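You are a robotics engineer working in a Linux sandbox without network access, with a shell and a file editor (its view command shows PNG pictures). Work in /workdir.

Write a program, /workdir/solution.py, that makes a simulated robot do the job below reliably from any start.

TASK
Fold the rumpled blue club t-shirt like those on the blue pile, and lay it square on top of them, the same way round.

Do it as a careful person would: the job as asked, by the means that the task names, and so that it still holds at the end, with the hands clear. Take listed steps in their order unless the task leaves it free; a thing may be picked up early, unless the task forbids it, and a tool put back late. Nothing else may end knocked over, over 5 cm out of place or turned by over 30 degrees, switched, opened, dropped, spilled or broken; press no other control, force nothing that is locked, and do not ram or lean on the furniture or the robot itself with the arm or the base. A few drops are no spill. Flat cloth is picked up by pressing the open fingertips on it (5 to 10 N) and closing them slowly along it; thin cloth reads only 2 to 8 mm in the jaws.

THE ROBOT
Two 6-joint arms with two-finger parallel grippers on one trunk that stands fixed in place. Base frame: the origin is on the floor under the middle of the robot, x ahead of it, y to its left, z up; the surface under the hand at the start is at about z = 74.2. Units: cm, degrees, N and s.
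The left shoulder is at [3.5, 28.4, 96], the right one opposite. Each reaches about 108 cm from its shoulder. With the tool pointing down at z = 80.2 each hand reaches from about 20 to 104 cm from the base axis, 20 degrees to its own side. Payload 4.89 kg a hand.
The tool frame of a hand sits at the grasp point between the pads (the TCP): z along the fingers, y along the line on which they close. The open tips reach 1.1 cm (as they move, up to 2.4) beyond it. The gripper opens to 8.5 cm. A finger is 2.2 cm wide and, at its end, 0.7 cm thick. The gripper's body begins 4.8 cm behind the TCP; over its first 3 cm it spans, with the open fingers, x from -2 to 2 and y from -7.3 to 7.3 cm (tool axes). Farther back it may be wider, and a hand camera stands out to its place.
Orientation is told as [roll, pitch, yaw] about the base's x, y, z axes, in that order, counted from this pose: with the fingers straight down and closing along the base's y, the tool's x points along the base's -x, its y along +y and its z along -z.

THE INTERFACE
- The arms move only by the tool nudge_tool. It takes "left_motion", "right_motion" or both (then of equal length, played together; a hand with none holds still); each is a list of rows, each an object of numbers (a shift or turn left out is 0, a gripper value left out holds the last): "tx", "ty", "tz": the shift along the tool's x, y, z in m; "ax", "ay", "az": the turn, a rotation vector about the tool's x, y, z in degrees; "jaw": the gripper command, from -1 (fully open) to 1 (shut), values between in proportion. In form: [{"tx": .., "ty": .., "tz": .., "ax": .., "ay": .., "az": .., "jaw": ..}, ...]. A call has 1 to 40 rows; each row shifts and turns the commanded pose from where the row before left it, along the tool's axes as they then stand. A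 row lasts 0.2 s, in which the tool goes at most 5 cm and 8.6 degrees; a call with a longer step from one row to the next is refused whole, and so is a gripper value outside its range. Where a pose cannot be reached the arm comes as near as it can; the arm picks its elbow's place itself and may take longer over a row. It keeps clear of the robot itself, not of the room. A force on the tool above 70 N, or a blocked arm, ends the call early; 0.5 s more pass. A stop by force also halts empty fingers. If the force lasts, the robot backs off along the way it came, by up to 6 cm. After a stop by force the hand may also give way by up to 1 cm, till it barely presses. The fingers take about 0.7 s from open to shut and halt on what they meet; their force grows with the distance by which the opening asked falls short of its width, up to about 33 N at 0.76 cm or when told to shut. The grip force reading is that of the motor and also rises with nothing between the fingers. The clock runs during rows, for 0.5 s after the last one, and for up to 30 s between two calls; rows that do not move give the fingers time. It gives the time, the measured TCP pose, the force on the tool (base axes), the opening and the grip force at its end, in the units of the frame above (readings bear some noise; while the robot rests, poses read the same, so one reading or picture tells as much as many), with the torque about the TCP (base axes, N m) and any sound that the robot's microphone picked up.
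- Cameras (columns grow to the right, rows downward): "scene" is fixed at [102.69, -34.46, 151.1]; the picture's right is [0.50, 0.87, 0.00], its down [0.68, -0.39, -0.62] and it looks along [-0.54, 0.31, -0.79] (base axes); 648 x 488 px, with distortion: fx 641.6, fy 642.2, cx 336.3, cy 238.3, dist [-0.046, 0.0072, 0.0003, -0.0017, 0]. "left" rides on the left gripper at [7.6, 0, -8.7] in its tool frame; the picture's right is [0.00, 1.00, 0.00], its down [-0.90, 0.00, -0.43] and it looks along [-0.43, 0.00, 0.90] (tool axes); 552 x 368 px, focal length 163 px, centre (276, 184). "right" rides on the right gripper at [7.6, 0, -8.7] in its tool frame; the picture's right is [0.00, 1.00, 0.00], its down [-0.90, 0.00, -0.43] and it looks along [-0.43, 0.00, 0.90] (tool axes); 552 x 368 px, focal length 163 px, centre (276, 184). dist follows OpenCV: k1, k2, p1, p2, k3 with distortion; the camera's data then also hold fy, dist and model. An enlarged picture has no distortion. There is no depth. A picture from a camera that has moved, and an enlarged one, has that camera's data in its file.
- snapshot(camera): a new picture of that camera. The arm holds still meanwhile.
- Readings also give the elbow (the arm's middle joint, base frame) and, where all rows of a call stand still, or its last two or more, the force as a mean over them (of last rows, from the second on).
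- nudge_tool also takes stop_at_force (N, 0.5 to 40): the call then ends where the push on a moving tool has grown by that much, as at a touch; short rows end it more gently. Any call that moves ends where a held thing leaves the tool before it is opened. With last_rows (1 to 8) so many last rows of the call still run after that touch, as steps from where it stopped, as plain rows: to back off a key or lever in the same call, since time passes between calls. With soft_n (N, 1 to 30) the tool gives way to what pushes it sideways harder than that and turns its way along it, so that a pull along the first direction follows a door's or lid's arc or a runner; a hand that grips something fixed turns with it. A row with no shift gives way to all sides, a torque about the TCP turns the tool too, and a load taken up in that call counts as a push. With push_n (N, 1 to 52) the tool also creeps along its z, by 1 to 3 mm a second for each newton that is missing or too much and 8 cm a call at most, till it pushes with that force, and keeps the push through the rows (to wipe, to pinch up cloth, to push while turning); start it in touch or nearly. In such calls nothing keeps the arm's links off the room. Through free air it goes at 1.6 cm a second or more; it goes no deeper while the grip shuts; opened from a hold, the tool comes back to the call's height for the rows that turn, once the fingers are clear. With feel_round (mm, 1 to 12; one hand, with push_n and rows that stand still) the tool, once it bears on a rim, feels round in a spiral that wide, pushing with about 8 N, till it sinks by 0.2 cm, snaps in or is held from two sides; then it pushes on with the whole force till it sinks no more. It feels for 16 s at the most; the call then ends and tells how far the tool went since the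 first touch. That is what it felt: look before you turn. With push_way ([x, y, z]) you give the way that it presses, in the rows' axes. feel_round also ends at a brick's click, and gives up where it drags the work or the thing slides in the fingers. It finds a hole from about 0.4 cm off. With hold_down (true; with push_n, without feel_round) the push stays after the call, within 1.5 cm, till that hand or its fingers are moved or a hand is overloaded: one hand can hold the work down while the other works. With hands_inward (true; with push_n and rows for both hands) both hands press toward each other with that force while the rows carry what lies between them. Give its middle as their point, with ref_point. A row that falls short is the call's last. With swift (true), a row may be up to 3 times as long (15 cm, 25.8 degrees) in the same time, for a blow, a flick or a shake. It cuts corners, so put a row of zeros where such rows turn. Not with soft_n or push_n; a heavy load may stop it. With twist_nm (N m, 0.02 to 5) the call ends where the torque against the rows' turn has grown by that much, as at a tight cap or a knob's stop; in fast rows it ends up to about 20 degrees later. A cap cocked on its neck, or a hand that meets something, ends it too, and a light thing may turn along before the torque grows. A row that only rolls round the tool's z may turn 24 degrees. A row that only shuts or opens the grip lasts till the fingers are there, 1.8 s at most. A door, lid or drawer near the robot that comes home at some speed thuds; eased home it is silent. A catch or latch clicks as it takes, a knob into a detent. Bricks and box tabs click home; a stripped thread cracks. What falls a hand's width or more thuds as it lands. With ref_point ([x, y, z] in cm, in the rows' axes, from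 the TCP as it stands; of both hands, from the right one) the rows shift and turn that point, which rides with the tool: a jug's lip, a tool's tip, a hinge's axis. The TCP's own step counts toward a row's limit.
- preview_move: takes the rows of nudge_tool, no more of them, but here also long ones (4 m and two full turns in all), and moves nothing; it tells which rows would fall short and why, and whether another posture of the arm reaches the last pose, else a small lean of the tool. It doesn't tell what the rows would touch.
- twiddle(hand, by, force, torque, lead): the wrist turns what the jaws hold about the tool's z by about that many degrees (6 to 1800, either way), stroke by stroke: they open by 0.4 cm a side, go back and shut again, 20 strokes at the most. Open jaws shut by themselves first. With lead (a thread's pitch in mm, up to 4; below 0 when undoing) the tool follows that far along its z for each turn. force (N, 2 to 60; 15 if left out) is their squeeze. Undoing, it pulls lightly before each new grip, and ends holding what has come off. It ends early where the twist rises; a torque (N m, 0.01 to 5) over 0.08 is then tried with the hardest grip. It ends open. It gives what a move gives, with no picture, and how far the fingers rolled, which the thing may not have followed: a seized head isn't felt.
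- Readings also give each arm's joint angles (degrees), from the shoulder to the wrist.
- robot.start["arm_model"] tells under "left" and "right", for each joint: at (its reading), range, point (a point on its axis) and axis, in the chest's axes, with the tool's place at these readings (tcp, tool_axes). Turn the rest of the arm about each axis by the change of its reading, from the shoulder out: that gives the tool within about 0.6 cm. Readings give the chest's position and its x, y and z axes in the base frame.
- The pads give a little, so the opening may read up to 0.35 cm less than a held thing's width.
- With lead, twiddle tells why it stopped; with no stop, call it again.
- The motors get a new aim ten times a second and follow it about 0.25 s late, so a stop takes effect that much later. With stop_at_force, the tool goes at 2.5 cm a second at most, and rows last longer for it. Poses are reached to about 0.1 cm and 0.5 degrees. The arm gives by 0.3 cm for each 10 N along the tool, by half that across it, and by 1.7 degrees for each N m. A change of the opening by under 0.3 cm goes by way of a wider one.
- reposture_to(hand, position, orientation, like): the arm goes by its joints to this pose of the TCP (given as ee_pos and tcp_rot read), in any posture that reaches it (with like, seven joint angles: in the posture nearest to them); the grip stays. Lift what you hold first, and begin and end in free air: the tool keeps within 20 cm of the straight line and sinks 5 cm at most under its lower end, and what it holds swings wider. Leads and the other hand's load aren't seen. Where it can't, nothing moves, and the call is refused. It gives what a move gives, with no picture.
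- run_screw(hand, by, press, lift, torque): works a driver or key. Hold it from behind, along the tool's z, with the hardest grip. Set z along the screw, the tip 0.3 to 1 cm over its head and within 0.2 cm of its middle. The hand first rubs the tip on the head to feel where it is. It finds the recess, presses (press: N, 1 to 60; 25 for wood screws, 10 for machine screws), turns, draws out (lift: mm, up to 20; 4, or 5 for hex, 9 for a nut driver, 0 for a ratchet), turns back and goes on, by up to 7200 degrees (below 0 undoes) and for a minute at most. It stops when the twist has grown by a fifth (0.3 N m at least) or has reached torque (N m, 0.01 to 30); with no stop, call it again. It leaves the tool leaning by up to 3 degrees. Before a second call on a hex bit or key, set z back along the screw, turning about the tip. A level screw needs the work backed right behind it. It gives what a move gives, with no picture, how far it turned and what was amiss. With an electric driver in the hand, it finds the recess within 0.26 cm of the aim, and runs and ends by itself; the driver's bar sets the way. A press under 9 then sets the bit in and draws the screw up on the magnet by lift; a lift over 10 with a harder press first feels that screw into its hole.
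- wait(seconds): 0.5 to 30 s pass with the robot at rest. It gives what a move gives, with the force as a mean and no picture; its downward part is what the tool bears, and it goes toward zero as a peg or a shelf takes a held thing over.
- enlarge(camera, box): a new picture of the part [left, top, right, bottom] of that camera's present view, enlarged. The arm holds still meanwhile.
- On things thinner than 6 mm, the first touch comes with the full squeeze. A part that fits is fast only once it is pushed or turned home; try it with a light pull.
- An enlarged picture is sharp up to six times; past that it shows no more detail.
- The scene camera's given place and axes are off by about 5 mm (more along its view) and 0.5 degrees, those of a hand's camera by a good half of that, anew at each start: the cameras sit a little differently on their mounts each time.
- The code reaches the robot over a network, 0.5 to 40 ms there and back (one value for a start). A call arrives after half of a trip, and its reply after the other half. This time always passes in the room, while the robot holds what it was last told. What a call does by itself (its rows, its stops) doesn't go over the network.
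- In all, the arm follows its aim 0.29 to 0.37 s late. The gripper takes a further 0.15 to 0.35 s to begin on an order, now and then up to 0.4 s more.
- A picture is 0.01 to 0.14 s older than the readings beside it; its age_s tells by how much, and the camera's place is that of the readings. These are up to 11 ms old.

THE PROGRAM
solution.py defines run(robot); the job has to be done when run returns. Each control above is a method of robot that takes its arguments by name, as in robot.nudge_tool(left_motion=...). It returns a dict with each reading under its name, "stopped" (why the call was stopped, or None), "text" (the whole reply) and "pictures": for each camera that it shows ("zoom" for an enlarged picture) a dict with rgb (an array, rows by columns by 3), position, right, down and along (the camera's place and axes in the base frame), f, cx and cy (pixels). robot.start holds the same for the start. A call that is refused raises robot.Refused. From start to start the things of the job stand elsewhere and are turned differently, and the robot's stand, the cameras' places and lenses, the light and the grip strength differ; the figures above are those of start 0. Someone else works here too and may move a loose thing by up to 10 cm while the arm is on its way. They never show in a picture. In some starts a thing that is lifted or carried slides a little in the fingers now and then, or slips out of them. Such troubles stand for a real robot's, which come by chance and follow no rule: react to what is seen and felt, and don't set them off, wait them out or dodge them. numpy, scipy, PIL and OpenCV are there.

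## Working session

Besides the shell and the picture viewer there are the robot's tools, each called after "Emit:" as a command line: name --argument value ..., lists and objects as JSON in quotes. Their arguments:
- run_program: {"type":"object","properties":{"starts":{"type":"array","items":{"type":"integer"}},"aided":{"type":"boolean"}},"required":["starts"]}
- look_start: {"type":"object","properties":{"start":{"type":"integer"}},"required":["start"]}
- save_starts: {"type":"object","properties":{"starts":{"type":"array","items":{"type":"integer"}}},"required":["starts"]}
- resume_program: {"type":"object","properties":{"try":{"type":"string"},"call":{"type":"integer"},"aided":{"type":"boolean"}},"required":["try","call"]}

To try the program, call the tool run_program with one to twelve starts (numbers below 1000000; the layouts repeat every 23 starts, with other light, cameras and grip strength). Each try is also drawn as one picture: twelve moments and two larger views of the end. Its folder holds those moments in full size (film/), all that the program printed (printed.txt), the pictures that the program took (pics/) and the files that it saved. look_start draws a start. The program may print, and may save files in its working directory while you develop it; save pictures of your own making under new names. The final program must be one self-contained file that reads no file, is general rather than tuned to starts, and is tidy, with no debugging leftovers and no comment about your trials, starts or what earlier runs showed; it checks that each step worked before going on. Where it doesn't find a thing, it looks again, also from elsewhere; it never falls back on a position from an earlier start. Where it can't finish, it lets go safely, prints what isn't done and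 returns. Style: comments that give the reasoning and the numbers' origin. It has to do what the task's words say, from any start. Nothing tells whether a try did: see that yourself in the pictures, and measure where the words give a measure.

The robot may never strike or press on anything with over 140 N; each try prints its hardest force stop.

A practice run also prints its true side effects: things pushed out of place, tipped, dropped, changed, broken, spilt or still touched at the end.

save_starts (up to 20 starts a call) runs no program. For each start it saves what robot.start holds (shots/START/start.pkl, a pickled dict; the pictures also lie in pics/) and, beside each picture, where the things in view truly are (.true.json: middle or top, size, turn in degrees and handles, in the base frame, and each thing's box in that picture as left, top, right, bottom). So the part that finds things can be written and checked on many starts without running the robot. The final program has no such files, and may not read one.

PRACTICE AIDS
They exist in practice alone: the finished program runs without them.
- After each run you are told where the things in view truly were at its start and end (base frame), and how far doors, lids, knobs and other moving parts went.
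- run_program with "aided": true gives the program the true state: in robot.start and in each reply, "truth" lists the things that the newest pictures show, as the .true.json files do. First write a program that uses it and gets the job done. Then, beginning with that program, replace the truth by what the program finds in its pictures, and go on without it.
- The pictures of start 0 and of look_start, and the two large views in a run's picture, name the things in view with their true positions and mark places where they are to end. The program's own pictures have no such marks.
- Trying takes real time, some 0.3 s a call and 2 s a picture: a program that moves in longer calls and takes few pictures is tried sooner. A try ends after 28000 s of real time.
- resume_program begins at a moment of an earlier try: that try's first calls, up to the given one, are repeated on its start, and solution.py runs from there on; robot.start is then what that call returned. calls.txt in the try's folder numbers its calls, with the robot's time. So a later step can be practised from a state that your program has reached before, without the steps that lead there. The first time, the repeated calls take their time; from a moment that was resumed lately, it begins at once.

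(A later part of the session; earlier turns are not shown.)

```bash
cd /workdir; cat src/c_eyes.py src/d_shirt.py
```

```text
# ---------------------------------------------------------------- pictures

CLEAR_ROWS = 200        # in a hand camera's picture the fingers begin below this row


def project(camera, points):
    offset = np.asarray(points, float) - camera["position"]
    depth = np.maximum(offset @ camera["along"], 1e-3)
    return np.stack([camera["cx"] + camera["f"] * (offset @ camera["right"]) / depth,
                     camera["cy"] + camera["f"] * (offset @ camera["down"]) / depth], -1)


def hand_camera(pose):
    """Where the hand's camera would be at this pose (the task's figures for its mount)."""
    axes = tool_axes(pose)[0]
    return dict(position=pose[:3] + axes @ CAMERA, right=axes[:, 1], f=163, cx=276, cy=184,
                down=axes @ vec(-0.9, 0, -0.43), along=axes @ vec(-0.43, 0, 0.9))


def corners(low, high):
    return np.array([low, [high[0], low[1]], high, [low[0], high[1]]], float)


def disc(radius):
    size = 2 * int(round(radius)) + 1
    return cv2.getStructuringElement(cv2.MORPH_ELLIPSE, (size, size))


def morph(mask, kind, radius):
    return cv2.morphologyEx(mask.astype(np.uint8), kind, disc(radius)).astype(bool)


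class Chart:
    """A raster over a rectangle of the table; rows run along x and columns along y."""

    def __init__(self, low, high, scale):
        self.low, self.scale = np.asarray(low, float), scale
        self.shape = tuple(np.ceil((high - self.low) * scale).astype(int))

    def points(self):
        return self.place(np.moveaxis(np.indices(self.shape), 0, -1))

    def place(self, cells):
        return self.low + (cells + 0.5) / self.scale

    def cells(self, points):
        return (points - self.low) * self.scale - 0.5

    def read(self, raster, points):
        where = np.moveaxis(self.cells(np.atleast_2d(points)), -1, 0)
        return ndimage.map_coordinates(raster, where, order=1, mode="nearest", output=float)

    def fill(self, polygon):
        mask = np.zeros(self.shape, np.uint8)
        cv2.fillPoly(mask, [np.int32(self.cells(polygon)[:, ::-1] * 16)], 1, shift=4)
        return mask.astype(bool)

    def outside(self, mask):
        """Signed distance from the mask's edge in cm, negative within."""
        distance = ndimage.distance_transform_edt
        return np.where(mask, 0.5 - distance(mask), distance(~mask) - 0.5) / self.scale

    def outline(self, mask):
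        found, _ = cv2.findContours(mask.astype(np.uint8), cv2.RETR_EXTERNAL, cv2.CHAIN_APPROX_NONE)
        return self.place(max(found, key=len)[:, 0, ::-1])

    def patches(self, mask, least):
        """The mask's connected parts of at least this many square cm, largest first."""
        labels, _ = ndimage.label(mask)
        areas = np.bincount(labels.ravel())[1:] / self.scale ** 2
        return [labels == k + 1 for k in np.argsort(-areas) if areas[k] >= least]


def hull(points):
    return cv2.convexHull(np.float32(points))[:, 0].astype(float)


class View(Chart):
    """A picture laid flat on a level plane, and its colours."""

    def __init__(self, camera, low, high, z, scale, last_row=None):
        super().__init__(low, high, scale)
        self.eye, self.z = camera["position"], z
        pixels = np.float32(project(camera, at_height(self.points(), z)) - 0.5)
        rows, columns = camera["rgb"].shape[:2]
        self.seen = np.all((pixels >= 0) & (pixels <= [columns - 1, last_row or rows - 1]), -1)
        pixels[~self.seen] = -9
        self.rgb = cv2.remap(camera["rgb"], pixels, None, cv2.INTER_CUBIC)
        smooth = cv2.GaussianBlur(np.float32(self.rgb), (0, 0), 0.8) + 2
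        # Logs of colour ratios do not depend on shade. Red against green is about -0.5 on the
        # mat, -0.35 on the shirt and 0 on the table; blue against green -0.1, 0.45 and 0.05.
        red, blue = np.log(smooth[..., 0] / smooth[..., 1]), np.log(smooth[..., 2] / smooth[..., 1])
        self.green = self.seen & (red < -0.28) & (blue < 0.16) & (smooth[..., 1] > 30)
        if self.green.sum() > 60 * scale ** 2:      # the mat tells this camera's colour cast
            red -= np.median(red[self.green]) + 0.52
            blue -= np.median(blue[self.green]) + 0.10
        self.shade = np.log(smooth.sum(-1))
        self.blue = self.seen & (blue > 0.19) & (blue - red > 0.42)
        self.yellow = self.seen & (red > 0) & (blue < -0.35)
        self.pale = self.seen & ~self.blue & (red > -0.22) & (smooth[..., 1] > 50)

    def hidden_by(self, polygon, top):
        """The part of this view that is covered by an upright block."""
        stretch = (self.eye[2] - self.z) / (self.eye[2] - top)
        return self.fill(hull(np.vstack([polygon, self.eye[:2] + (polygon - self.eye[:2]) * stretch])))


def viewpoint(arm, low, high):
    """The pose from which the camera sees the rectangle most nearly from above, and how far
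    off its middle that is. The picture is clear from 23 degrees behind the fingers' line to 31
    ahead of it, and far wider sideways."""
    middle = (low + high) / 2
    height = max(26.0, 1.02 * (high - low)[0], 0.45 * (high - low)[1])
    inward = unit(arm.root[:2] - middle)
    for offset in sorted(range(-30, 70, 3), key=abs):
        eye = middle + offset * inward
        angles = np.degrees(np.arctan2(vec(low[0], high[0]) - eye[0], height))
        sideways = np.degrees(np.arctan2(middle[1] - eye[1], height))
        for roll in (0, 0.5, 1):
            pose = vec(0, 0, 0, 0, angles.mean() - 4, roll * sideways)
            pose[:3] = vec(*eye, TABLE + height) - tool_axes(pose)[0] @ CAMERA
            pose = arm.unwound(pose)
            if arm.fits(pose)[0]:
                return pose, abs(offset)
    return None, np.inf


def look(rig, low, high, z=TABLE, scale=5):
    """A view of the rectangle, by the hand that is placed better, with the other out of it."""
    options = {h: viewpoint(rig.arms[h], low, high) for h in HANDS}
    hand = min(HANDS, key=lambda h: options[h][1] + 0.1 * rig.arms[h].distance((low + high) / 2))
    if options[hand][0] is None:
        raise Stuck("no hand can look there")
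    rig.travel({h: options[h][0] if h == hand else rig.idle(h) for h in HANDS})
    return glance(rig, hand, low, high, z, scale)


def glance(rig, hand, low, high, z, scale):
    """A view of the rectangle from where the hand is."""
    pixels = project(hand_camera(rig.aim[hand]), at_height(corners(low, high), z))
    first = np.clip(pixels.min(0) - 3, 0, [512, CLEAR_ROWS - 40])
    last = np.clip(pixels.max(0) + 3, first + 30, [552, CLEAR_ROWS])
    reply = rig.robot.enlarge(camera=hand, box=[int(k) for k in (*first, *last)])
    camera = rig.camera(reply["pictures"]["zoom"])
    last_row = camera["cy"] + (CLEAR_ROWS - 184) * camera["f"] / 163
    view = View(camera, low, high, z, scale, min(last_row, len(camera["rgb"]) - 1))
    dev_view(view, camera)  # DEV
    return view
# ---------------------------------------------------------------- the shirt
# The pattern was measured in pictures of the shirt lying flat. Its origin is the shirt's middle,
# with x towards the collar and y across.

NECK, HEM, FLANK = 22.0, -22.0, 15.5
HALF = np.array([(20.5, 0), (20.9, 3), (NECK, 5.3), (18.2, 12.3), (12.5, 23), (3.8, 19.2),
                 (4.6, FLANK), (HEM, FLANK)])
PRINT = vec(6.0, 0)         # middle of the train and its lettering
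PRINT_AREA = 98.0
PACK = vec(22.7, 18.6)      # length and width of the shirts on the pile
# How far from the middle line to crease: a little less than on the pile, because the soft
# creases roll outwards at the shoulders while the shirt is carried there.
CREASE = PACK[1] / 2 - 0.6
PACK_MIDDLE = vec(NECK - PACK[0] / 2, 0)


def both_sides(half):
    return np.vstack([half, half[::-1] * [1, -1]])


class Shape(Chart):
    """A polygon with its distance field and evenly spaced points along its edge."""

    def __init__(self, polygon):
        super().__init__(polygon.min(0) - 15, polygon.max(0) + 15, 4)
        self.mask = self.fill(polygon)
        self.field = self.outside(self.mask)
        self.edge = self.outline(self.mask)[::5]

    def distance(self, points):
        return self.read(self.field, points)


PATTERN = Shape(both_sides(HALF))
PACKED = Shape(both_sides(np.vstack([HALF[:3], (19.8, PACK[1] / 2), (NECK - PACK[0], PACK[1] / 2)])))


def with_print(view, blue):
    """The cloth with its print filled in, and the print alone. The print's widest part is
    5 cm across; pale bays that open to the outside are table, not print."""
    light = view.pale | view.yellow
    pad = 4 * view.scale
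    closed = morph(np.pad(blue, pad), cv2.MORPH_CLOSE, 2.8 * view.scale)[pad:-pad, pad:-pad]
    closed = ndimage.binary_fill_holes(closed)
    table = light & ~morph(closed, cv2.MORPH_DILATE, view.scale)
    table = ndimage.binary_dilation(table, np.ones((3, 3)), 3 * view.scale, light)
    marks = light & closed & ~table
    return ndimage.binary_fill_holes(morph(blue | marks, cv2.MORPH_CLOSE, 1)), marks


class Cloth:
    """One patch of blue cloth in a view; it may go on where the view is `hidden`."""

    def __init__(self, view, mask, marks, hidden):
        self.view, self.mask, self.marks = view, mask, marks & mask
        self.points = view.points()[mask]
        self.area = mask.sum() / view.scale ** 2
        self.print_area = self.marks.sum() / view.scale ** 2
        self.edge = view.outline(mask)[::int(0.8 * view.scale)]
        self.field = view.outside(mask)
        self.lenient_field = view.outside(mask | morph(hidden, cv2.MORPH_DILATE, view.scale))
        self.true_edge = self.edge[view.read(self.lenient_field, self.edge) > -0.4]

    def distance(self, points):
        return self.view.read(self.field, points)

    def missing(self, points):
        """How far these points are from any place where the cloth may be."""
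        return np.maximum(self.view.read(self.lenient_field, points), 0)

    def print_middle(self):
        return self.view.points()[self.marks].mean(0)

    def prints(self):
        """The middle of each print, for two shirts that touch make one patch."""
        view = self.view
        groups = view.patches(morph(self.marks, cv2.MORPH_DILATE, 2 * view.scale), PRINT_AREA)
        return [view.points()[group & self.marks].mean(0) for group in groups]

    def near(self, point, radius):
        return self.points[length(self.points - point) < radius]

    def tips(self):
        """Corners that stick out, as (corner, place to pinch it, sharpness). The sharpness is
        0 on a straight edge and 0.5 at a right angle; taken close up, it tells a true corner
        of the shirt from a rounded lobe of the heap."""
        found = []
        for corner in hull(self.edge):
            share = [len(self.near(corner, r)) / (np.pi * (r * self.view.scale) ** 2) for r in (2, 2.8, 5)]
            found.append((corner, self.near(corner, 3.2).mean(0), 1 - 2 * np.mean(share)))
        tips = []
        for tip in sorted(found, key=lambda tip: -tip[2]):
            if all(length(tip[0] - other[0]) > 5 for other in tips):
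                tips.append(tip)
        return tips

    def seams(self):
        """How strongly each place looks like the edge of an upper layer: a thin dark line."""
        plain = morph(self.mask & self.view.blue, cv2.MORPH_ERODE, 0.7 * self.view.scale)
        shade = self.view.shade
        dip = cv2.morphologyEx(shade, cv2.MORPH_BLACKHAT, disc(0.9 * self.view.scale))
        return np.where(plain, dip - np.median(dip[plain]), 0)


def cloths(view, hidden=None):
    """The patches of blue cloth in the view that could be a shirt, largest first."""
    hidden = np.zeros(view.shape, bool) if hidden is None else hidden
    mask, marks = with_print(view, view.blue & ~hidden)
    mask = morph(mask, cv2.MORPH_OPEN, 0.4 * view.scale)
    return [Cloth(view, patch, marks, hidden) for patch in view.patches(mask, 120)]


class Pose2:
    """Where the pattern lies on the table."""

    def __init__(self, angle, middle):
        self.angle, self.middle = angle, np.asarray(middle, float)

    def place(self, points):
        return self.middle + turned(np.asarray(points, float), self.angle)

    def pattern(self, points):
        return turned(points - self.middle, -self.angle)


def settle(residuals, guess, scale=1.0):
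    """Least squares that takes little notice of crumpled corners."""
    return optimize.least_squares(residuals, guess, loss="cauchy", f_scale=scale, max_nfev=25,
                                  xtol=1e-3, ftol=1e-3)


def misfit(residuals):
    return float(np.sqrt(np.mean(np.minimum(np.abs(residuals), 4) ** 2)))


def fit_pack(cloth, anchor):
    """The pose of a folded shirt with its print here, and how far its outline is off, in cm."""
    edge = cloth.true_edge[length(cloth.true_edge - anchor) < 21]

    def residuals(p):
        pose = Pose2(p[0], p[1:])
        return np.r_[PACKED.distance(pose.pattern(edge)), cloth.missing(pose.place(PACKED.edge))]

    guesses = [vec(a, *(anchor - turned(PRINT, a))) for a in range(0, 360, 10)]
    best = settle(residuals, min(guesses, key=lambda p: misfit(residuals(p))))
    # Other cloth may lie against one side, so the worst third does not count.
    return Pose2(best.x[0], best.x[1:]), np.percentile(np.abs(best.fun), 67)


class Fold(Pose2):
    """The pattern with one straight fold. Its middle lies by the pose; whatever is more than
    `offset` out in the direction `way` is folded over or under as a flap."""

    def __init__(self, p):
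        super().__init__(p[0], p[1:3])
        self.way, self.offset = heading(p[3]), p[4]
        self.misfit, self.face_up, self.flap_on_top = np.inf, None, None

    def beyond(self, points):
        return points @ self.way - self.offset

    def mirrored(self, points):
        return points - 2 * self.beyond(points)[..., None] * self.way

    def folded(self, points):
        points = np.asarray(points, float)
        return np.where(self.beyond(points)[..., None] > 0, self.mirrored(points), points)

    def where(self, points):
        return self.place(self.folded(points))

    def distance(self, points):
        points = self.pattern(points)
        layers = np.minimum(PATTERN.distance(points), PATTERN.distance(self.mirrored(points)))
        return np.maximum(layers, self.beyond(points))

    def clearance(self, points):
        """How far these points of the pattern lie from the other layer; below 0 they overlap."""
        return PATTERN.distance(self.mirrored(np.atleast_2d(points)))

    def overlap(self, point):
        """0 where this point of the pattern lies alone, 1 on the other layer, 2 beneath it. At
        the fold's end both layers are the same spot."""
        if abs(self.beyond(point)) < 4 or self.clearance(point)[0] > 1:
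            return 0
        return 1 if (self.beyond(point) > 0) == self.flap_on_top else 2


class FoldLibrary:
    """Coarse silhouettes of all single folds, each with its fold along the raster's first row."""

    def __init__(self):
        self.cells = grid(np.arange(0.5, 48), np.arange(-29.5, 30))     # depth, along
        self.lines = [(a, c) for a in range(0, 360, 5)
                      for c in np.arange(0.5, (both_sides(HALF) @ heading(a)).max() + 1, 1.5)]
        self.masks = np.zeros((len(self.lines), len(self.cells)), np.uint8)
        for mask, (angle, offset) in zip(self.masks, self.lines):
            for sign in (-1, 1):
                points = turned(self.cells * [sign, 1] + [offset, 0], angle)
                cells = np.clip(np.rint(PATTERN.cells(points)).astype(int), 0,
                                np.array(PATTERN.shape) - 1)
                mask |= PATTERN.mask[cells[:, 0], cells[:, 1]]

    def guesses(self, cloth, count):
        """The best matches, trying each long straight side of the patch as the fold."""
        outline = cv2.approxPolyDP(np.float32(hull(cloth.edge)), 1.2, True)[:, 0].astype(float)
        sides = sorted(zip(outline, np.roll(outline, -1, 0)), key=lambda s: -length(s[1] - s[0]))
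        centre, masks, found = cloth.points.mean(0), np.float32(self.masks), []
        for start, end in sides[:5]:
            out = unit(across(end - start))
            out *= np.sign(out @ (start - centre))
            foot = centre + out * np.percentile((cloth.points - centre) @ out, 99.5)
            feet = foot + np.arange(-10, 11)[:, None] * across(out)
            spread = turned(self.cells * [-1, 1], bearing(out))
            seen = np.float32(cloth.distance(feet[:, None] + spread) < 0)
            shared = masks @ seen.T
            match = shared / (masks.sum(1)[:, None] + cloth.area - shared)
            for k in np.argsort(-match.max(1))[:40]:
                angle, offset = self.lines[k]
                middle = feet[np.argmax(match[k])] - offset * out
                found.append((match[k].max(), vec(bearing(out) - angle, *middle, angle, offset)))
        chosen = []
        for _, p in sorted(found, key=lambda f: -f[0]):
            if all(abs(wrap(p[0] - q[0])) > 12 or length(p[1:3] - q[1:3]) > 4
                   or abs(wrap(p[3] - q[3])) > 20 for q in chosen):
                chosen.append(p)
        return chosen[:count]


def fit_fold(cloth, library):
    """The singly folded patterns that match the patch, best first."""
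    def residuals(p):
        fold = Fold(p)
        return np.r_[fold.distance(cloth.true_edge), cloth.missing(fold.where(PATTERN.edge))]

    folds = []
    for guess in library.guesses(cloth, 8):
        result = settle(residuals, guess)
        fold = Fold(result.x)
        fold.misfit = misfit(result.fun)
        judge_layers(fold, cloth)
        folds.append(fold)
    return sorted(folds, key=lambda fold: fold.misfit + fold.doubt)


def judge_layers(fold, cloth):
    """Decide from the print and from the layers' edges which layer is on top and which shows
    its front; `doubt` tells how badly even the best reading agrees with the print."""
    view = cloth.view
    ink = PRINT + grid(np.arange(-5, 5.5), np.arange(-5.5, 6))
    near_print = morph(cloth.marks, cv2.MORPH_DILATE, 1.2 * view.scale)
    seen = view.read(near_print, fold.where(ink)) > 0.5
    stray = 0.0
    if cloth.print_area:
        marks = view.points()[cloth.marks][::5]
        stray = cloth.print_area * np.mean(length(marks[:, None] - fold.where(ink)).min(1) > 2.5)
    seams = ndimage.maximum_filter(cloth.seams(), 2 * view.scale)
    inner = PATTERN.edge[(fold.clearance(PATTERN.edge) < -2)
                         & (cloth.distance(fold.where(PATTERN.edge)) < -1.5)]
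    lines = []
    for flap in (False, True):
        points = inner[(fold.beyond(inner) > 0) == flap]
        lines.append(np.sum(np.clip(view.read(seams, fold.where(points)), 0, 0.3) - 0.15)
                     if len(points) else 0.0)
    on_flap, bare = fold.beyond(ink) > 0, fold.clearance(ink) > 0
    readings = []
    for face_up, flap_on_top in itertools.product((False, True), repeat=2):
        shown = (on_flap != face_up) & ((on_flap == flap_on_top) | bare)
        wrong = np.sum(shown != seen) + stray
        readings.append((wrong - 3 * lines[flap_on_top], wrong, face_up, flap_on_top))
    _, wrong, fold.face_up, fold.flap_on_top = min(readings)
    fold.doubt = max(wrong - 20, 0) / 80


class Spread:
    """The shirt spread out, with either side open or tucked under. Its body may be pushed up and
    turned against its chest, since a pleat tends to form between the armpits. `creases` gives,
    for each tucked side (1 or -1), the crease's distance from the middle line at collar and hem."""

    HINGE = vec(4, 0)

    def __init__(self, p, sides, face_up=True):
        self.p, self.bend, self.pleat, self.face_up = p, p[3], p[4], face_up
        self.chest = Pose2(p[0], p[1:3])
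        self.body = Pose2(p[0] + p[3], self.chest.place(self.HINGE + p[4:6])
                          - turned(self.HINGE, p[0] + p[3]))
        self.creases = {side: p[6 + 2 * k:8 + 2 * k] for k, side in enumerate(sides)}
        self.angle = p[0] + p[3] / 2

    def place(self, points):
        points = np.asarray(points, float)
        return np.where(points[..., :1] > self.HINGE[0] - 0.5,
                        self.chest.place(points), self.body.place(points))

    where = place

    def overlap(self, point):
        return 2 * (abs(point[1]) > self.crease(np.sign(point[1]), point[0]))

    def crease(self, side, x):
        at_collar, at_hem = self.creases.get(side, (40, 40))
        return at_hem + (at_collar - at_hem) * (x - HEM) / (NECK - HEM)

    def width(self, x):
        return self.crease(1, x) + self.crease(-1, x)

    def axis(self):
        """With both sides tucked: the pose of the line that runs midway between the creases."""
        hem, neck = (self.place([x, self.crease(1, x) - self.width(x) / 2]) for x in (HEM, NECK))
        return Pose2(bearing(neck - hem), (neck + hem) / 2)

    def distance(self, points):
        parts = []
        for pose, sign in ((self.chest, 1), (self.body, -1)):
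            within = pose.pattern(points)
            x, y = within.T
            parts.append(np.max([PATTERN.distance(within), sign * (self.HINGE[0] - x) - 1,
                                 y - self.crease(1, x), -y - self.crease(-1, x)], 0))
        return np.minimum(*parts)

    def outline(self):
        x, y = PATTERN.edge.T
        return self.place(np.c_[x, np.clip(y, -self.crease(-1, x), self.crease(1, x))])

    def errors(self, cloth):
        return np.r_[self.distance(cloth.true_edge), cloth.missing(self.outline())]

    def misfit(self, cloth, around=None):
        """How far the outlines differ, in cm: all over, or within 9 cm of a point."""
        errors = self.errors(cloth)
        if around is not None:
            errors = errors[length(np.vstack([cloth.true_edge, self.outline()]) - around) < 9]
        return misfit(errors) if len(errors) else np.inf


def fit_spread(cloth, sides):
    """The spread shirt with these sides tucked that matches the patch best, or None. Without
    a print to be seen it is taken to lie open on its face."""
    face_up = cloth.print_area > 0.3 * PRINT_AREA
    if not face_up and (sides or cloth.area < 950):
        return None
    mark = PRINT if face_up else PATTERN.points()[PATTERN.mask].mean(0)
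    anchor = cloth.print_middle() if face_up else cloth.points.mean(0)

    def residuals(p):
        spread = Spread(p, sides)
        along, aside = (spread.chest.pattern(anchor) - PRINT) * face_up
        # Each crease stiffens the shirt. Repeats weigh a residual without making it an outlier.
        strain = [spread.bend / (15, 6, 1)[len(sides)], spread.pleat / 6, min(spread.pleat, 0), p[5] / 2]
        return np.r_[spread.errors(cloth), [along] * 3, [aside] * 10, strain * 4]

    def guess(angle, pleat):
        middle = anchor - turned(mark + [0 if face_up else pleat / 2, 0], angle)
        return vec(angle, *middle, 0, pleat, 0, *[CREASE] * 2 * len(sides))

    guesses = sorted((guess(*g) for g in grid(np.arange(0, 360, 8), [0, 5])),
                     key=lambda p: misfit(residuals(p)))
    best = min((settle(residuals, p) for p in guesses[:3 if face_up else 6]), key=lambda r: r.cost)
    return Spread(best.x, sides, face_up)


def follow_strip(cloth, strip, shift):
    """The strip after it has been drawn by about this much. One end may now lie unseen on the
    pile, so its shape is taken to be as before."""
    def moved(change):
        return Spread(np.r_[strip.p[:3] + change, strip.p[3:]], (1, -1))

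    return moved(settle(lambda change: moved(change).errors(cloth), vec(0, *shift)).x)
```

```bash
cd /workdir; cat src/e_bench.py src/f_holds.py
```

```text
# ---------------------------------------------------------------- the work place

RIM = 2.5                   # the table ends this far in front of the mat


def rectangle(points):
    """Middle, bearing of the short side, and short and long side of the least box round points."""
    middle, (a, b), angle = cv2.minAreaRect(np.float32(points))
    return vec(*middle), angle + (0 if a < b else 90), vec(min(a, b), max(a, b))


def find_mat(rig):
    """Lay the working frame on the mat: origin at its near left corner, x away from the robot.
    Returns the mat's far right corner and a view of the table round it."""
    views = [View(rig.camera(picture), vec(10, -110), vec(140, 110), TABLE, 2,
                  None if name == "scene" else CLEAR_ROWS)
             for name, picture in rig.robot.start["pictures"].items()]
    view, green = views[0], np.any([v.green for v in views], 0)
    elsewhere = [vec(70, 0), vec(60, -45), vec(60, 45)]
    for looks in range(7):
        patches = view.patches(morph(green, cv2.MORPH_CLOSE, 2), 80)
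        if patches:
            middle, angle, size = rectangle(view.points()[patches[0]])
            middle = (rig.turn.T @ vec(*middle, 0) + rig.origin)[:2]
            angle = angle + bearing(rig.turn[0])
            angle += 180 * (heading(angle) @ middle < 0)
            rig.set_frame(middle + turned(size * [-0.5, 0.5], angle), angle)
            rim = morph(patches[0], cv2.MORPH_DILATE, view.scale)
            rim_seen = view.seen[rim].all() and not (rim[[0, -1]].any() or rim[:, [0, -1]].any())
            if looks and rim_seen and size[0] > 35:
                return size * [1, -1]
            middle = size * [0.5, -0.5]
        elif elsewhere:
            rig.set_frame(vec(0, 0), 0)
            middle = elsewhere.pop(0)
        else:
            break
        view = look(rig, middle - [31, 50], middle + [31, 50], scale=4)
        green = view.green
    raise Stuck("the mat is not to be seen")


def bounds(points, margin):
    return points.min(0) - margin, points.max(0) + margin


class Bench:
    """The mat, the pile, and the free room on the table."""

    def __init__(self, rig):
        self.rig = rig
        self.far = find_mat(rig)
        self.mat = corners(vec(0, self.far[1]), vec(self.far[0], 0))
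        self.around = vec(-5, self.far[1] - 25), vec(self.far[0] + 20, 32)
        self.pile = self.find_pile(None)
        self.expected = self.around
        heap = self.find_shirt()
        if heap is None:
            raise Stuck("the rumpled shirt is not to be seen")
        self.chart = Chart(self.around[0] - 30, self.around[1] + 30, 1)
        # Free are the mat, a narrow rim round it, and the spot where the shirt lay.
        self.room = np.minimum(self.chart.outside(self.chart.fill(self.mat)) - 1.5,
                               self.chart.outside(self.chart.fill(hull(heap.edge))) - 2)
        for arm in rig.arms.values():
            arm.ground = self.ground
        self.heap = heap

    def pile_outline(self, margin):
        return self.pile.place(corners(vec(NECK - PACK[0], -PACK[1] / 2) - margin,
                                       vec(NECK, PACK[1] / 2) + margin))

    def off_pile(self, points):
        inside = self.pile.pattern(points) - PACK_MIDDLE
        return np.max(np.abs(inside) - PACK / 2, -1)

    def ground(self, points):
        return np.where(self.off_pile(points) < 1.5, PILE_TOP, TABLE)

    def trespass(self, points):
        """How far these points lie outside the free room, or within a centimetre of the pile."""
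        return np.maximum(np.maximum(self.chart.read(self.room, points), 1 - self.off_pile(points)), 0)

    def hemmed_in(self, points):
        """How much these points lack of the 5 cm that a pinch needs from what may stand round
        the free room. Nothing stands at the front."""
        return np.clip(self.chart.read(self.room, np.maximum(points, [6, -np.inf])) + 5, 0, 5)

    def see_pile(self, place, loose=None):
        """One look for the pile's top shirt, from above this place or else all round: its pose
        and how far its outline is off. `loose` is the outline of the shirt to be folded."""
        region = self.around if place is None else (place - 20, place + 20)
        # A folded shirt's outline is that of its rounded sides, halfway up.
        view = look(self.rig, *region, PILE_TOP - 1.8, 4 if place is None else 6)
        hidden = None
        if loose is not None:
            shrink = (view.eye[2] - view.z) / (view.eye[2] - TABLE)
            hidden = morph(view.fill(view.eye[:2] + (loose - view.eye[:2]) * shrink),
                           cv2.MORPH_DILATE, 1.2 * view.scale)
        fits = [fit_pack(cloth, anchor) for cloth in cloths(view, hidden) for anchor in cloth.prints()]
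        for pose, off in fits: dev("pile", pose.place(PACK_MIDDLE), wrap(pose.angle), off)  # DEV
        return min(fits, key=lambda fit: fit[1], default=(None, np.inf))

    def find_pile(self, place, loose=None):
        """The pose of the pile's top shirt, measured from right above it."""
        for _ in range(5):
            pose, off = self.see_pile(place, loose)
            middle = pose.place(PACK_MIDDLE) if off < 2.5 else None
            if place is not None and off < 1.0 and length(middle - place) < 4:
                return pose
            place = middle
        raise Stuck("the blue pile is not to be seen")

    def follow_pile(self):
        """Whether the pile has been moved; if so, it is measured anew. While the loose shirt
        hides it, it is taken to be where it was."""
        old = self.pile.place(PACK_MIDDLE)
        pose, off = self.see_pile(old)
        if off > 1.5 or length(pose.place(PACK_MIDDLE) - old) < 2.5:
            return False
        try:
            self.pile = self.find_pile(pose.place(PACK_MIDDLE))
        except Stuck:
            return False
        return True

    def find_shirt(self):
        """The loose shirt, seen whole and from close by; None if none lies beside the pile."""
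        low, high = self.expected
        cloth = None
        for _ in range(4):
            view = look(self.rig, low, high, TABLE + 0.5)
            off_table = view.points()[..., 0] < 0.3 - RIM
            found = cloths(view, view.hidden_by(self.pile_outline(1.0), PILE_TOP) | off_table)
            if not found:
                if low is self.around[0]:
                    return None
                low, high = self.around
                continue
            cloth = found[0]
            framed = morph(np.pad(view.seen, 1), cv2.MORPH_ERODE, 2)[1:-1, 1:-1]
            whole = not (cloth.mask & ~framed).any()
            low, high = bounds(cloth.edge, 6 if whole else 12)
            self.expected = low, high
            if whole and view.shape[1] < 100 * view.scale:
                break
        return cloth

    def look_at_pile(self):
        """The cloth on the pile, seen at the height of a third shirt, or None."""
        view = look(self.rig, *bounds(self.pile_outline(0), 9), PILE_TOP + 1.5, 6)
        middle = self.pile.place(PACK_MIDDLE)
        return min(cloths(view), key=lambda cloth: cloth.distance(middle)[0], default=None)

    def lies_square(self, cloth):
        """Whether this cloth on the pile shows one print where the pile's was, turned the same
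        way, with little hanging over and little of the pile left bare."""
        if cloth is None or not 0.6 < cloth.print_area / PRINT_AREA < 1.3:
            return False
        pose, off = fit_pack(cloth, cloth.print_middle())
        turn = abs(wrap(pose.angle - self.pile.angle))
        shift = length(pose.place(PACK_MIDDLE) - self.pile.place(PACK_MIDDLE))
        misplaced = length(cloth.print_middle() - self.pile.place(PRINT))
        overhang = np.mean(self.off_pile(cloth.points) > 2) * cloth.area
        dev("SQUARE turn", turn, "shift", shift, "print", misplaced, "off", off, "overhang", overhang, "area", cloth.area)  # DEV
        return turn < 8 and shift < 2.2 and misplaced < 3 and overhang < 15
# ---------------------------------------------------------------- where to hold
# Costs are on one scale throughout: 1 is a slant of 20 degrees, 10 is hardly worth trying.

CARRY_REACH = 103.0         # from the first joint's axis, with the tool slanted outwards
LEAST_REACH = 34.0
STRICT, LOOSE = 5.0, 1.5    # cost of jaws that close along the hands' line, not across it


def askew_cost(degrees, strictness):
    return strictness * (np.abs((degrees + 90) % 180 - 90) / 90) ** 1.5


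def pinch_poses(bench, arm, point, line, strictness):
    """Poses that pinch at the point, and their costs. The tool slants only across the jaws,
    so that both fingertips bear."""
    turn, lean = grid(np.arange(-180, 180, 15), np.arange(-40, 41, 5)).T
    yaw = bearing(line) + turn
    way, slant = heading(yaw), np.radians(lean)[:, None]
    # A slanted fingertip, 2.2 cm wide, touches with its trailing edge.
    place = point + way * 0.7 * np.tanh(4 * slant)
    height = arm.ground(point) + 1.1 * np.abs(np.sin(slant))
    poses = arm.unwound(np.c_[place, height, yaw, way * lean[:, None]])
    fingers = np.array([place + side * 3.7 * across(way) for side in (1, -1)])
    costs = (askew_cost(turn, strictness) + (lean / 20) ** 2
             + 4 * np.clip(bench.trespass(fingers).max(0) - bench.trespass(point), 0, 2))
    good = arm.fits(poses) & arm.fits(raised(poses, 2))
    return poses[good], costs[good]


def choose_grips(bench, points, line, strictness, goals):
    """Pinch poses by hand (or None) and their cost. `goals` tells for each hand where it will
    set the cloth down and how far it will have turned by then, which its wrist must allow."""
    options = {}
    for hand, point in points.items():
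        arm = bench.rig.arms[hand]
        poses, costs = pinch_poses(bench, arm, point, line, strictness)
        end, turn = goals[hand]
        down = np.tile(arm.rough(end[None], TABLE + 6), (len(poses), 1))
        roll = poses[:, 3] + turn - down[:, 3]
        down[:, 3] += roll
        if len(poses):
            costs = costs + (roll / 150) ** 4 + 4 * ~arm.fits(down) + 4 * (np.abs(roll) > 155)
        options[hand] = poses, costs
    return bench.rig.best_pair(options)


# Points of the pattern to pinch, about 2 cm within its edges.
CUFF, CORNER = vec(9.8, 20.0), vec(-20.2, 13.7)
HALFWAY = NECK - PACK[0]                    # where the pile's shirts are folded across
# A tucked flap swings until its weight hangs beneath the pinch, so the strip is lifted this far
# within its creases.
INSET = 4.8
# How deep the cloth hangs: from one corner, two opposite ones, a flank and a crease line.
CONE, DIAGONAL, FROM_FLANK, FROM_CREASE = 46.0, 31.0, 38.0, 31.0
ENDS_SPAN = 48.0
# The way of the hands that tuck the second side, as (inwards, up): high enough for the 14 cm
# of flap to hang, and back to where they began, which pulls the cloth flat again.
ARC = [(4, 6), (9, 11), (13, 13), (7, 7.8), (3, 3.8), (-0.5, 1.2)]


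def flank_hold(side):
    return np.array([CUFF, CORNER]) * [1, side]


def crease_hold(side):
    return np.array([(17.6, CREASE), (HEM + 2, CREASE)]) * [1, side]


def end_hold(end):
    return np.array([(17.6 if end > 0 else HEM + 2, side * (CREASE - 2.5)) for side in (1, -1)])


def hanging(left, right):
    """For the shirt held at these two points of the pattern: a function that gives other
    points as (how far below the hands' line, how far towards the left hand), and the `sense`
    of the lays that leave it face up."""
    middle, line = (left + right) / 2, unit(left - right)
    hang = lambda points: np.stack([np.abs((points - middle) @ across(line)),
                                    (points - middle) @ line], -1)
    return hang, np.sign(across(line) @ -middle)


class Lays:
    """Ways to trail a hanging cloth onto the table: where the hands' middle ends, in which
    direction they move, and what that costs. With `sense` 1 the left hand is on the left of
    that direction. Cloth is given as (how far behind the hands, how far towards the left one)."""

    def __init__(self, ends, ways, sense, costs):
        self.ends, self.ways, self.sense, self.costs = ends, ways, sense, costs
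        self.lines = sense * across(ways)

    def place(self, points):
        points = np.atleast_2d(points)
        return (self.ends[..., None, :] - points[:, :1] * self.ways[..., None, :]
                + points[:, 1:] * self.lines[..., None, :])

    def some(self, which):
        return Lays(self.ends[which], self.ways[which], self.sense, self.costs[which])

    def charged(self, cost):
        """With a further cost, and without those that are then far dearer than the best."""
        costs = self.costs + cost(self)
        return Lays(self.ends, self.ways, self.sense, costs).some(costs < costs.min() + 25)

    def best_by_direction(self):
        order = np.argsort(self.costs)
        return self.some(order[np.unique(bearing(self.ways[order]).round(), return_index=True)[1]])

    def before(self, back):
        """Where the hands' middle is this far from the end. Before the table's front edge the
        cloth hangs free, so they need go no farther."""
        return np.maximum(self.ends - back * self.ways, [-RIM - 2, -np.inf])

    def stations(self, depth, turn, span):
        """Forward as fast as down, so that the cloth neither piles up nor slides, and a few
        centimetres farther to pull it straight."""
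        descent = [(depth + 5, depth + 7), (depth + 4, depth + 2), (8, 6), (0, 1.2)]
        if self.ways[0] > 0:        # the way bends where the hands pass the front edge
            back = (self.ends[0] + RIM + 2) / self.ways[0]
            if 10 < back < depth + 2:
                descent.insert(2, (back, back - 2))
        return [(self.before(back), TABLE + height, turn, span) for back, height in descent]


class Planner:
    """Where to lay the shirt down so that both hands can do all the steps that follow. The
    shoulders are 84 cm apart and the mat lies off to one side, so such places are scarce."""

    def __init__(self, bench):
        self.bench, self.rig = bench, bench.rig
        self.left = bearing(self.rig.turn[:, 1])

    def turn(self, start, end):
        """From one direction of the hands' line to another, without crossing the arms."""
        return wrap(bearing(end) - self.left) - wrap(bearing(start) - self.left)

    def turn_cost(self, start, end):
        turn = np.abs(self.turn(start, end))
        return turn / 90 + np.maximum(turn - 100, 0) / 5

    def reach(self, hand, points, z):
        """Mild when the arm is stretched, steep when the points are too far or too near."""
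        arm = self.rig.arms[hand]
        far = arm.stretch(points, z)
        return ((np.maximum(far - 93, 0) / 10) ** 2 + np.maximum(far - CARRY_REACH, 0) ** 2
                + np.maximum(LEAST_REACH - arm.distance(points), 0) ** 2)

    def crowding(self, left, right, z):
        """For the arms' being close; slanting the tools apart wins about 5 cm."""
        poses = [self.rig.arms[h].rough(points, z) for h, points in zip(HANDS, (left, right))]
        crossed = np.abs(wrap(bearing(left - right) - self.left))
        return ((np.maximum(APART - self.rig.gap(*poses), 0) / 2) ** 2
                + (np.maximum(crossed - 90, 0) / 8) ** 2)

    def pinch(self, hand, points, lines, strictness):
        """An estimate of the cost that pinch_poses finds. The upright tool reaches 89 cm, and
        each degree of outward slant adds 0.42 cm."""
        arm = self.rig.arms[hand]
        askew = np.arange(0, 91, 15)[:, None]
        off = np.abs(wrap(2 * (bearing(points - arm.root[:2]) - bearing(lines)))) / 2
        gain = 0.42 * np.cos(np.radians(np.maximum(off - askew, 0))) + 0.01
        lean = np.maximum(arm.distance(points) - 89, 0) / gain
        costs = askew_cost(askew, strictness) + (lean / 20) ** 2 + np.maximum(lean - 33, 0) ** 2 / 8
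        return (costs.min(0) + np.maximum(LEAST_REACH - arm.distance(points), 0) ** 2
                + np.maximum(2 - points[:, 0], 0) ** 2)

    def pair(self, points, strictness):
        """For pinching each pair of points, the first with the left hand."""
        left, right = points[:, 0], points[:, 1]
        costs = sum(self.pinch(h, p, left - right, strictness) for h, p in zip(HANDS, (left, right)))
        likely = costs < 30
        if likely.any():
            costs[likely] += self.crowding(left[likely], right[likely], TABLE)
        return costs

    def spill(self, points):
        """For cloth outside the free room, or so near the pile that it may land on it. A little
        may hang over the front edge."""
        overhang = np.maximum(-RIM - points[..., 0], 0)
        trespass = self.bench.trespass(np.maximum(points, [0, -np.inf]))
        close = np.clip(4 - self.bench.off_pile(points).min(-1), 0, 4)
        return (np.mean(4 * trespass ** 2 + 0.25 * overhang ** 2, -1) + trespass.max(-1) ** 2
                + 0.2 * close ** 2)

    def lays(self, hands, sense, outline, depth, later):
        """The best lay in each direction, for hands that hold the cloth at these places."""
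        options = grid(np.arange(0, 56, 1.5), np.arange(-54, 20, 1.5), np.arange(0, 360, 10))
        lays = Lays(options[:, :2], heading(options[:, 2]), sense, np.zeros(len(options)))
        at = lambda lays, hand, back: lays.before(back) + hands[hand] * lays.lines
        for hand in hands:
            lays = lays.charged(lambda lays: (
                self.reach(hand, at(lays, hand, 0), TABLE) + self.bench.trespass(at(lays, hand, 0)) ** 2
                + 0.3 * self.bench.hemmed_in(at(lays, hand, 0)) ** 2
                + 0.1 * self.reach(hand, at(lays, hand, depth), TABLE + depth)))
        lays = lays.charged(lambda lays: self.spill(lays.place(outline)))
        if len(hands) == 2:
            for back, weight in ((0, 1), (depth / 2, 0.5), (depth, 0.25)):
                lays = lays.charged(lambda lays: weight * self.crowding(
                    at(lays, "left", back), at(lays, "right", back), TABLE + back))
        return lays.charged(later).best_by_direction()

    def then(self, points, strictness, lays):
        """For pinching these pairs of points and going on to the best of those lays."""
        lines = (points[:, 0] - points[:, 1])[:, None]
        return self.pair(points, strictness) + np.min(lays.costs + self.turn_cost(lines, lays.lines), 1)

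    def halving(self, place, shift=0):
        """For lifting a strip by its middle and turning it to the pile; `place` tells where
        points of the pattern lie, and the strip is first drawn `shift` towards its collar."""
        points = place(np.array([(HALFWAY + shift, side * (CREASE - INSET + 1)) for side in (1, -1)]))
        cramped = np.maximum(5 - self.bench.off_pile(points), 0)
        return (self.pair(points, STRICT) + np.sum(cramped ** 2, 1)
                + self.turn_cost(points[:, 0] - points[:, 1], across(heading(self.bench.pile.angle))))

    def drawing(self, place):
        """For first drawing the strip lengthwise by one end, if need be over the pile, to bring
        its middle within reach: costs by (shift, order of the hands)."""
        costs = {}
        for end, order in itertools.product((1, -1), repeat=2):
            hold = end_hold(end)[::order]
            first = 6 + self.pair(place(hold), LOOSE)
            for shift in end * np.arange(8, 21, 3) if first.min() < 30 else ():
                ends = place(hold + [shift, 0])
                stray = np.minimum(self.bench.trespass(ends), np.maximum(self.bench.off_pile(ends), 0))
                costs[shift, order] = (first + self.halving(place, shift) + np.sum(stray ** 2, 1)
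                                       + sum(self.reach(h, ends[:, k], TABLE) for k, h in enumerate(HANDS)))
        return costs

    @functools.cache
    def crease_lays(self, side, order):
        """For the shirt held by a crease line: the other side is tucked next, and then the
        strip is halved. With `order` 1 the left hand has the collar's end."""
        held = crease_hold(side)[::order]
        hang, sense = hanging(*held)

        def later(lays):
            place = lambda points: lays.place(hang(points))
            other, top = place(crease_hold(-side)), place(crease_hold(-side) + [0, side * 12])
            costs = np.min([self.pair(other[:, ::k], STRICT) + 0.3 * sum(
                self.reach(h, top[:, ::k][:, i], TABLE) for i, h in enumerate(HANDS)) for k in (1, -1)], 0)
            direct = self.halving(place)
            if (lays.costs + costs + direct).min() < 12:
                return costs + direct
            return costs + np.min([direct, *self.drawing(place).values()], 0)

        return self.pair_lays(held, sense, FROM_CREASE, later)

    def creasing(self, place):
        """For taking either crease line of a face-up shirt, and all that follows."""
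        return np.min([self.then(place(crease_hold(s)[::k]), STRICT, self.crease_lays(s, k))
                       for s, k in itertools.product((1, -1), repeat=2)], 0)

    @functools.cache
    def flank_lays(self, side, order, face_up):
        """For the shirt held by a flank. Face up, a crease line is taken next; face down, a
        flank once more."""
        held = flank_hold(side)[::order]
        hang, sense = hanging(*held)

        def later(lays):
            place = lambda points: lays.place(hang(points))
            if face_up:
                return self.creasing(place)
            return np.min([10 + self.then(place(flank_hold(s)[::k]), LOOSE, self.flank_lays(s, k, True))
                           for s, k in itertools.product((1, -1), repeat=2)], 0)

        return self.pair_lays(held, sense if face_up else -sense, FROM_FLANK, later)

    def pair_lays(self, held, sense, depth, later):
        span = length(held[0] - held[1])
        return self.lays(dict(left=span / 2, right=-span / 2), sense,
                         hanging(*held)[0](PATTERN.edge[::5]), depth, later)

    @functools.cache
    def ends_lays(self, sense):
        """For the shirt held by two opposite corners. One of them and a corner that hangs
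        down are taken next."""
        half = ENDS_SPAN / 2
        outline = np.array([(depth, side * (half + 1 - depth / 4))
                            for depth in range(0, 33, 8) for side in (-1, 1)])
        holds = [np.array([(1, half), (26, 5)]), np.array([(26, -5), (1, -half)])]

        def later(lays):
            costs = np.minimum([self.pair(lays.place(hold), LOOSE) for hold in holds], 15)
            return 0.5 * (costs.min(0) + costs.mean(0))

        return self.lays(dict(left=half, right=-half), sense, outline, DIAGONAL, later)

    @functools.cache
    def cone_lays(self, hand):
        """For the shirt held by one corner: a cone about 22 cm wide, whose ends are taken next."""
        cone = np.array([(depth, side * (2 + depth / 5)) for depth in range(0, 49, 8) for side in (-1, 1)])

        def later(lays):
            holds = [lays.place([(1, 0), (CONE - 1, side)]) for side in (-7, 7)]
            costs = np.min([sum(self.pair(hold[:, ::k], LOOSE) / 2 for hold in holds)
                            + self.turn_cost(k * lays.ways, heading(self.left)) for k in (1, -1)], 0)
            # Should it slip from that one hand, it is to fall on the table.
            nearest = np.minimum(lays.ends, lays.ends - (CONE + 5) * lays.ways)[:, 0]
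            return costs + np.maximum(6 - nearest, 0)

        return self.lays({hand: 0}, 1, cone, CONE, later)
```

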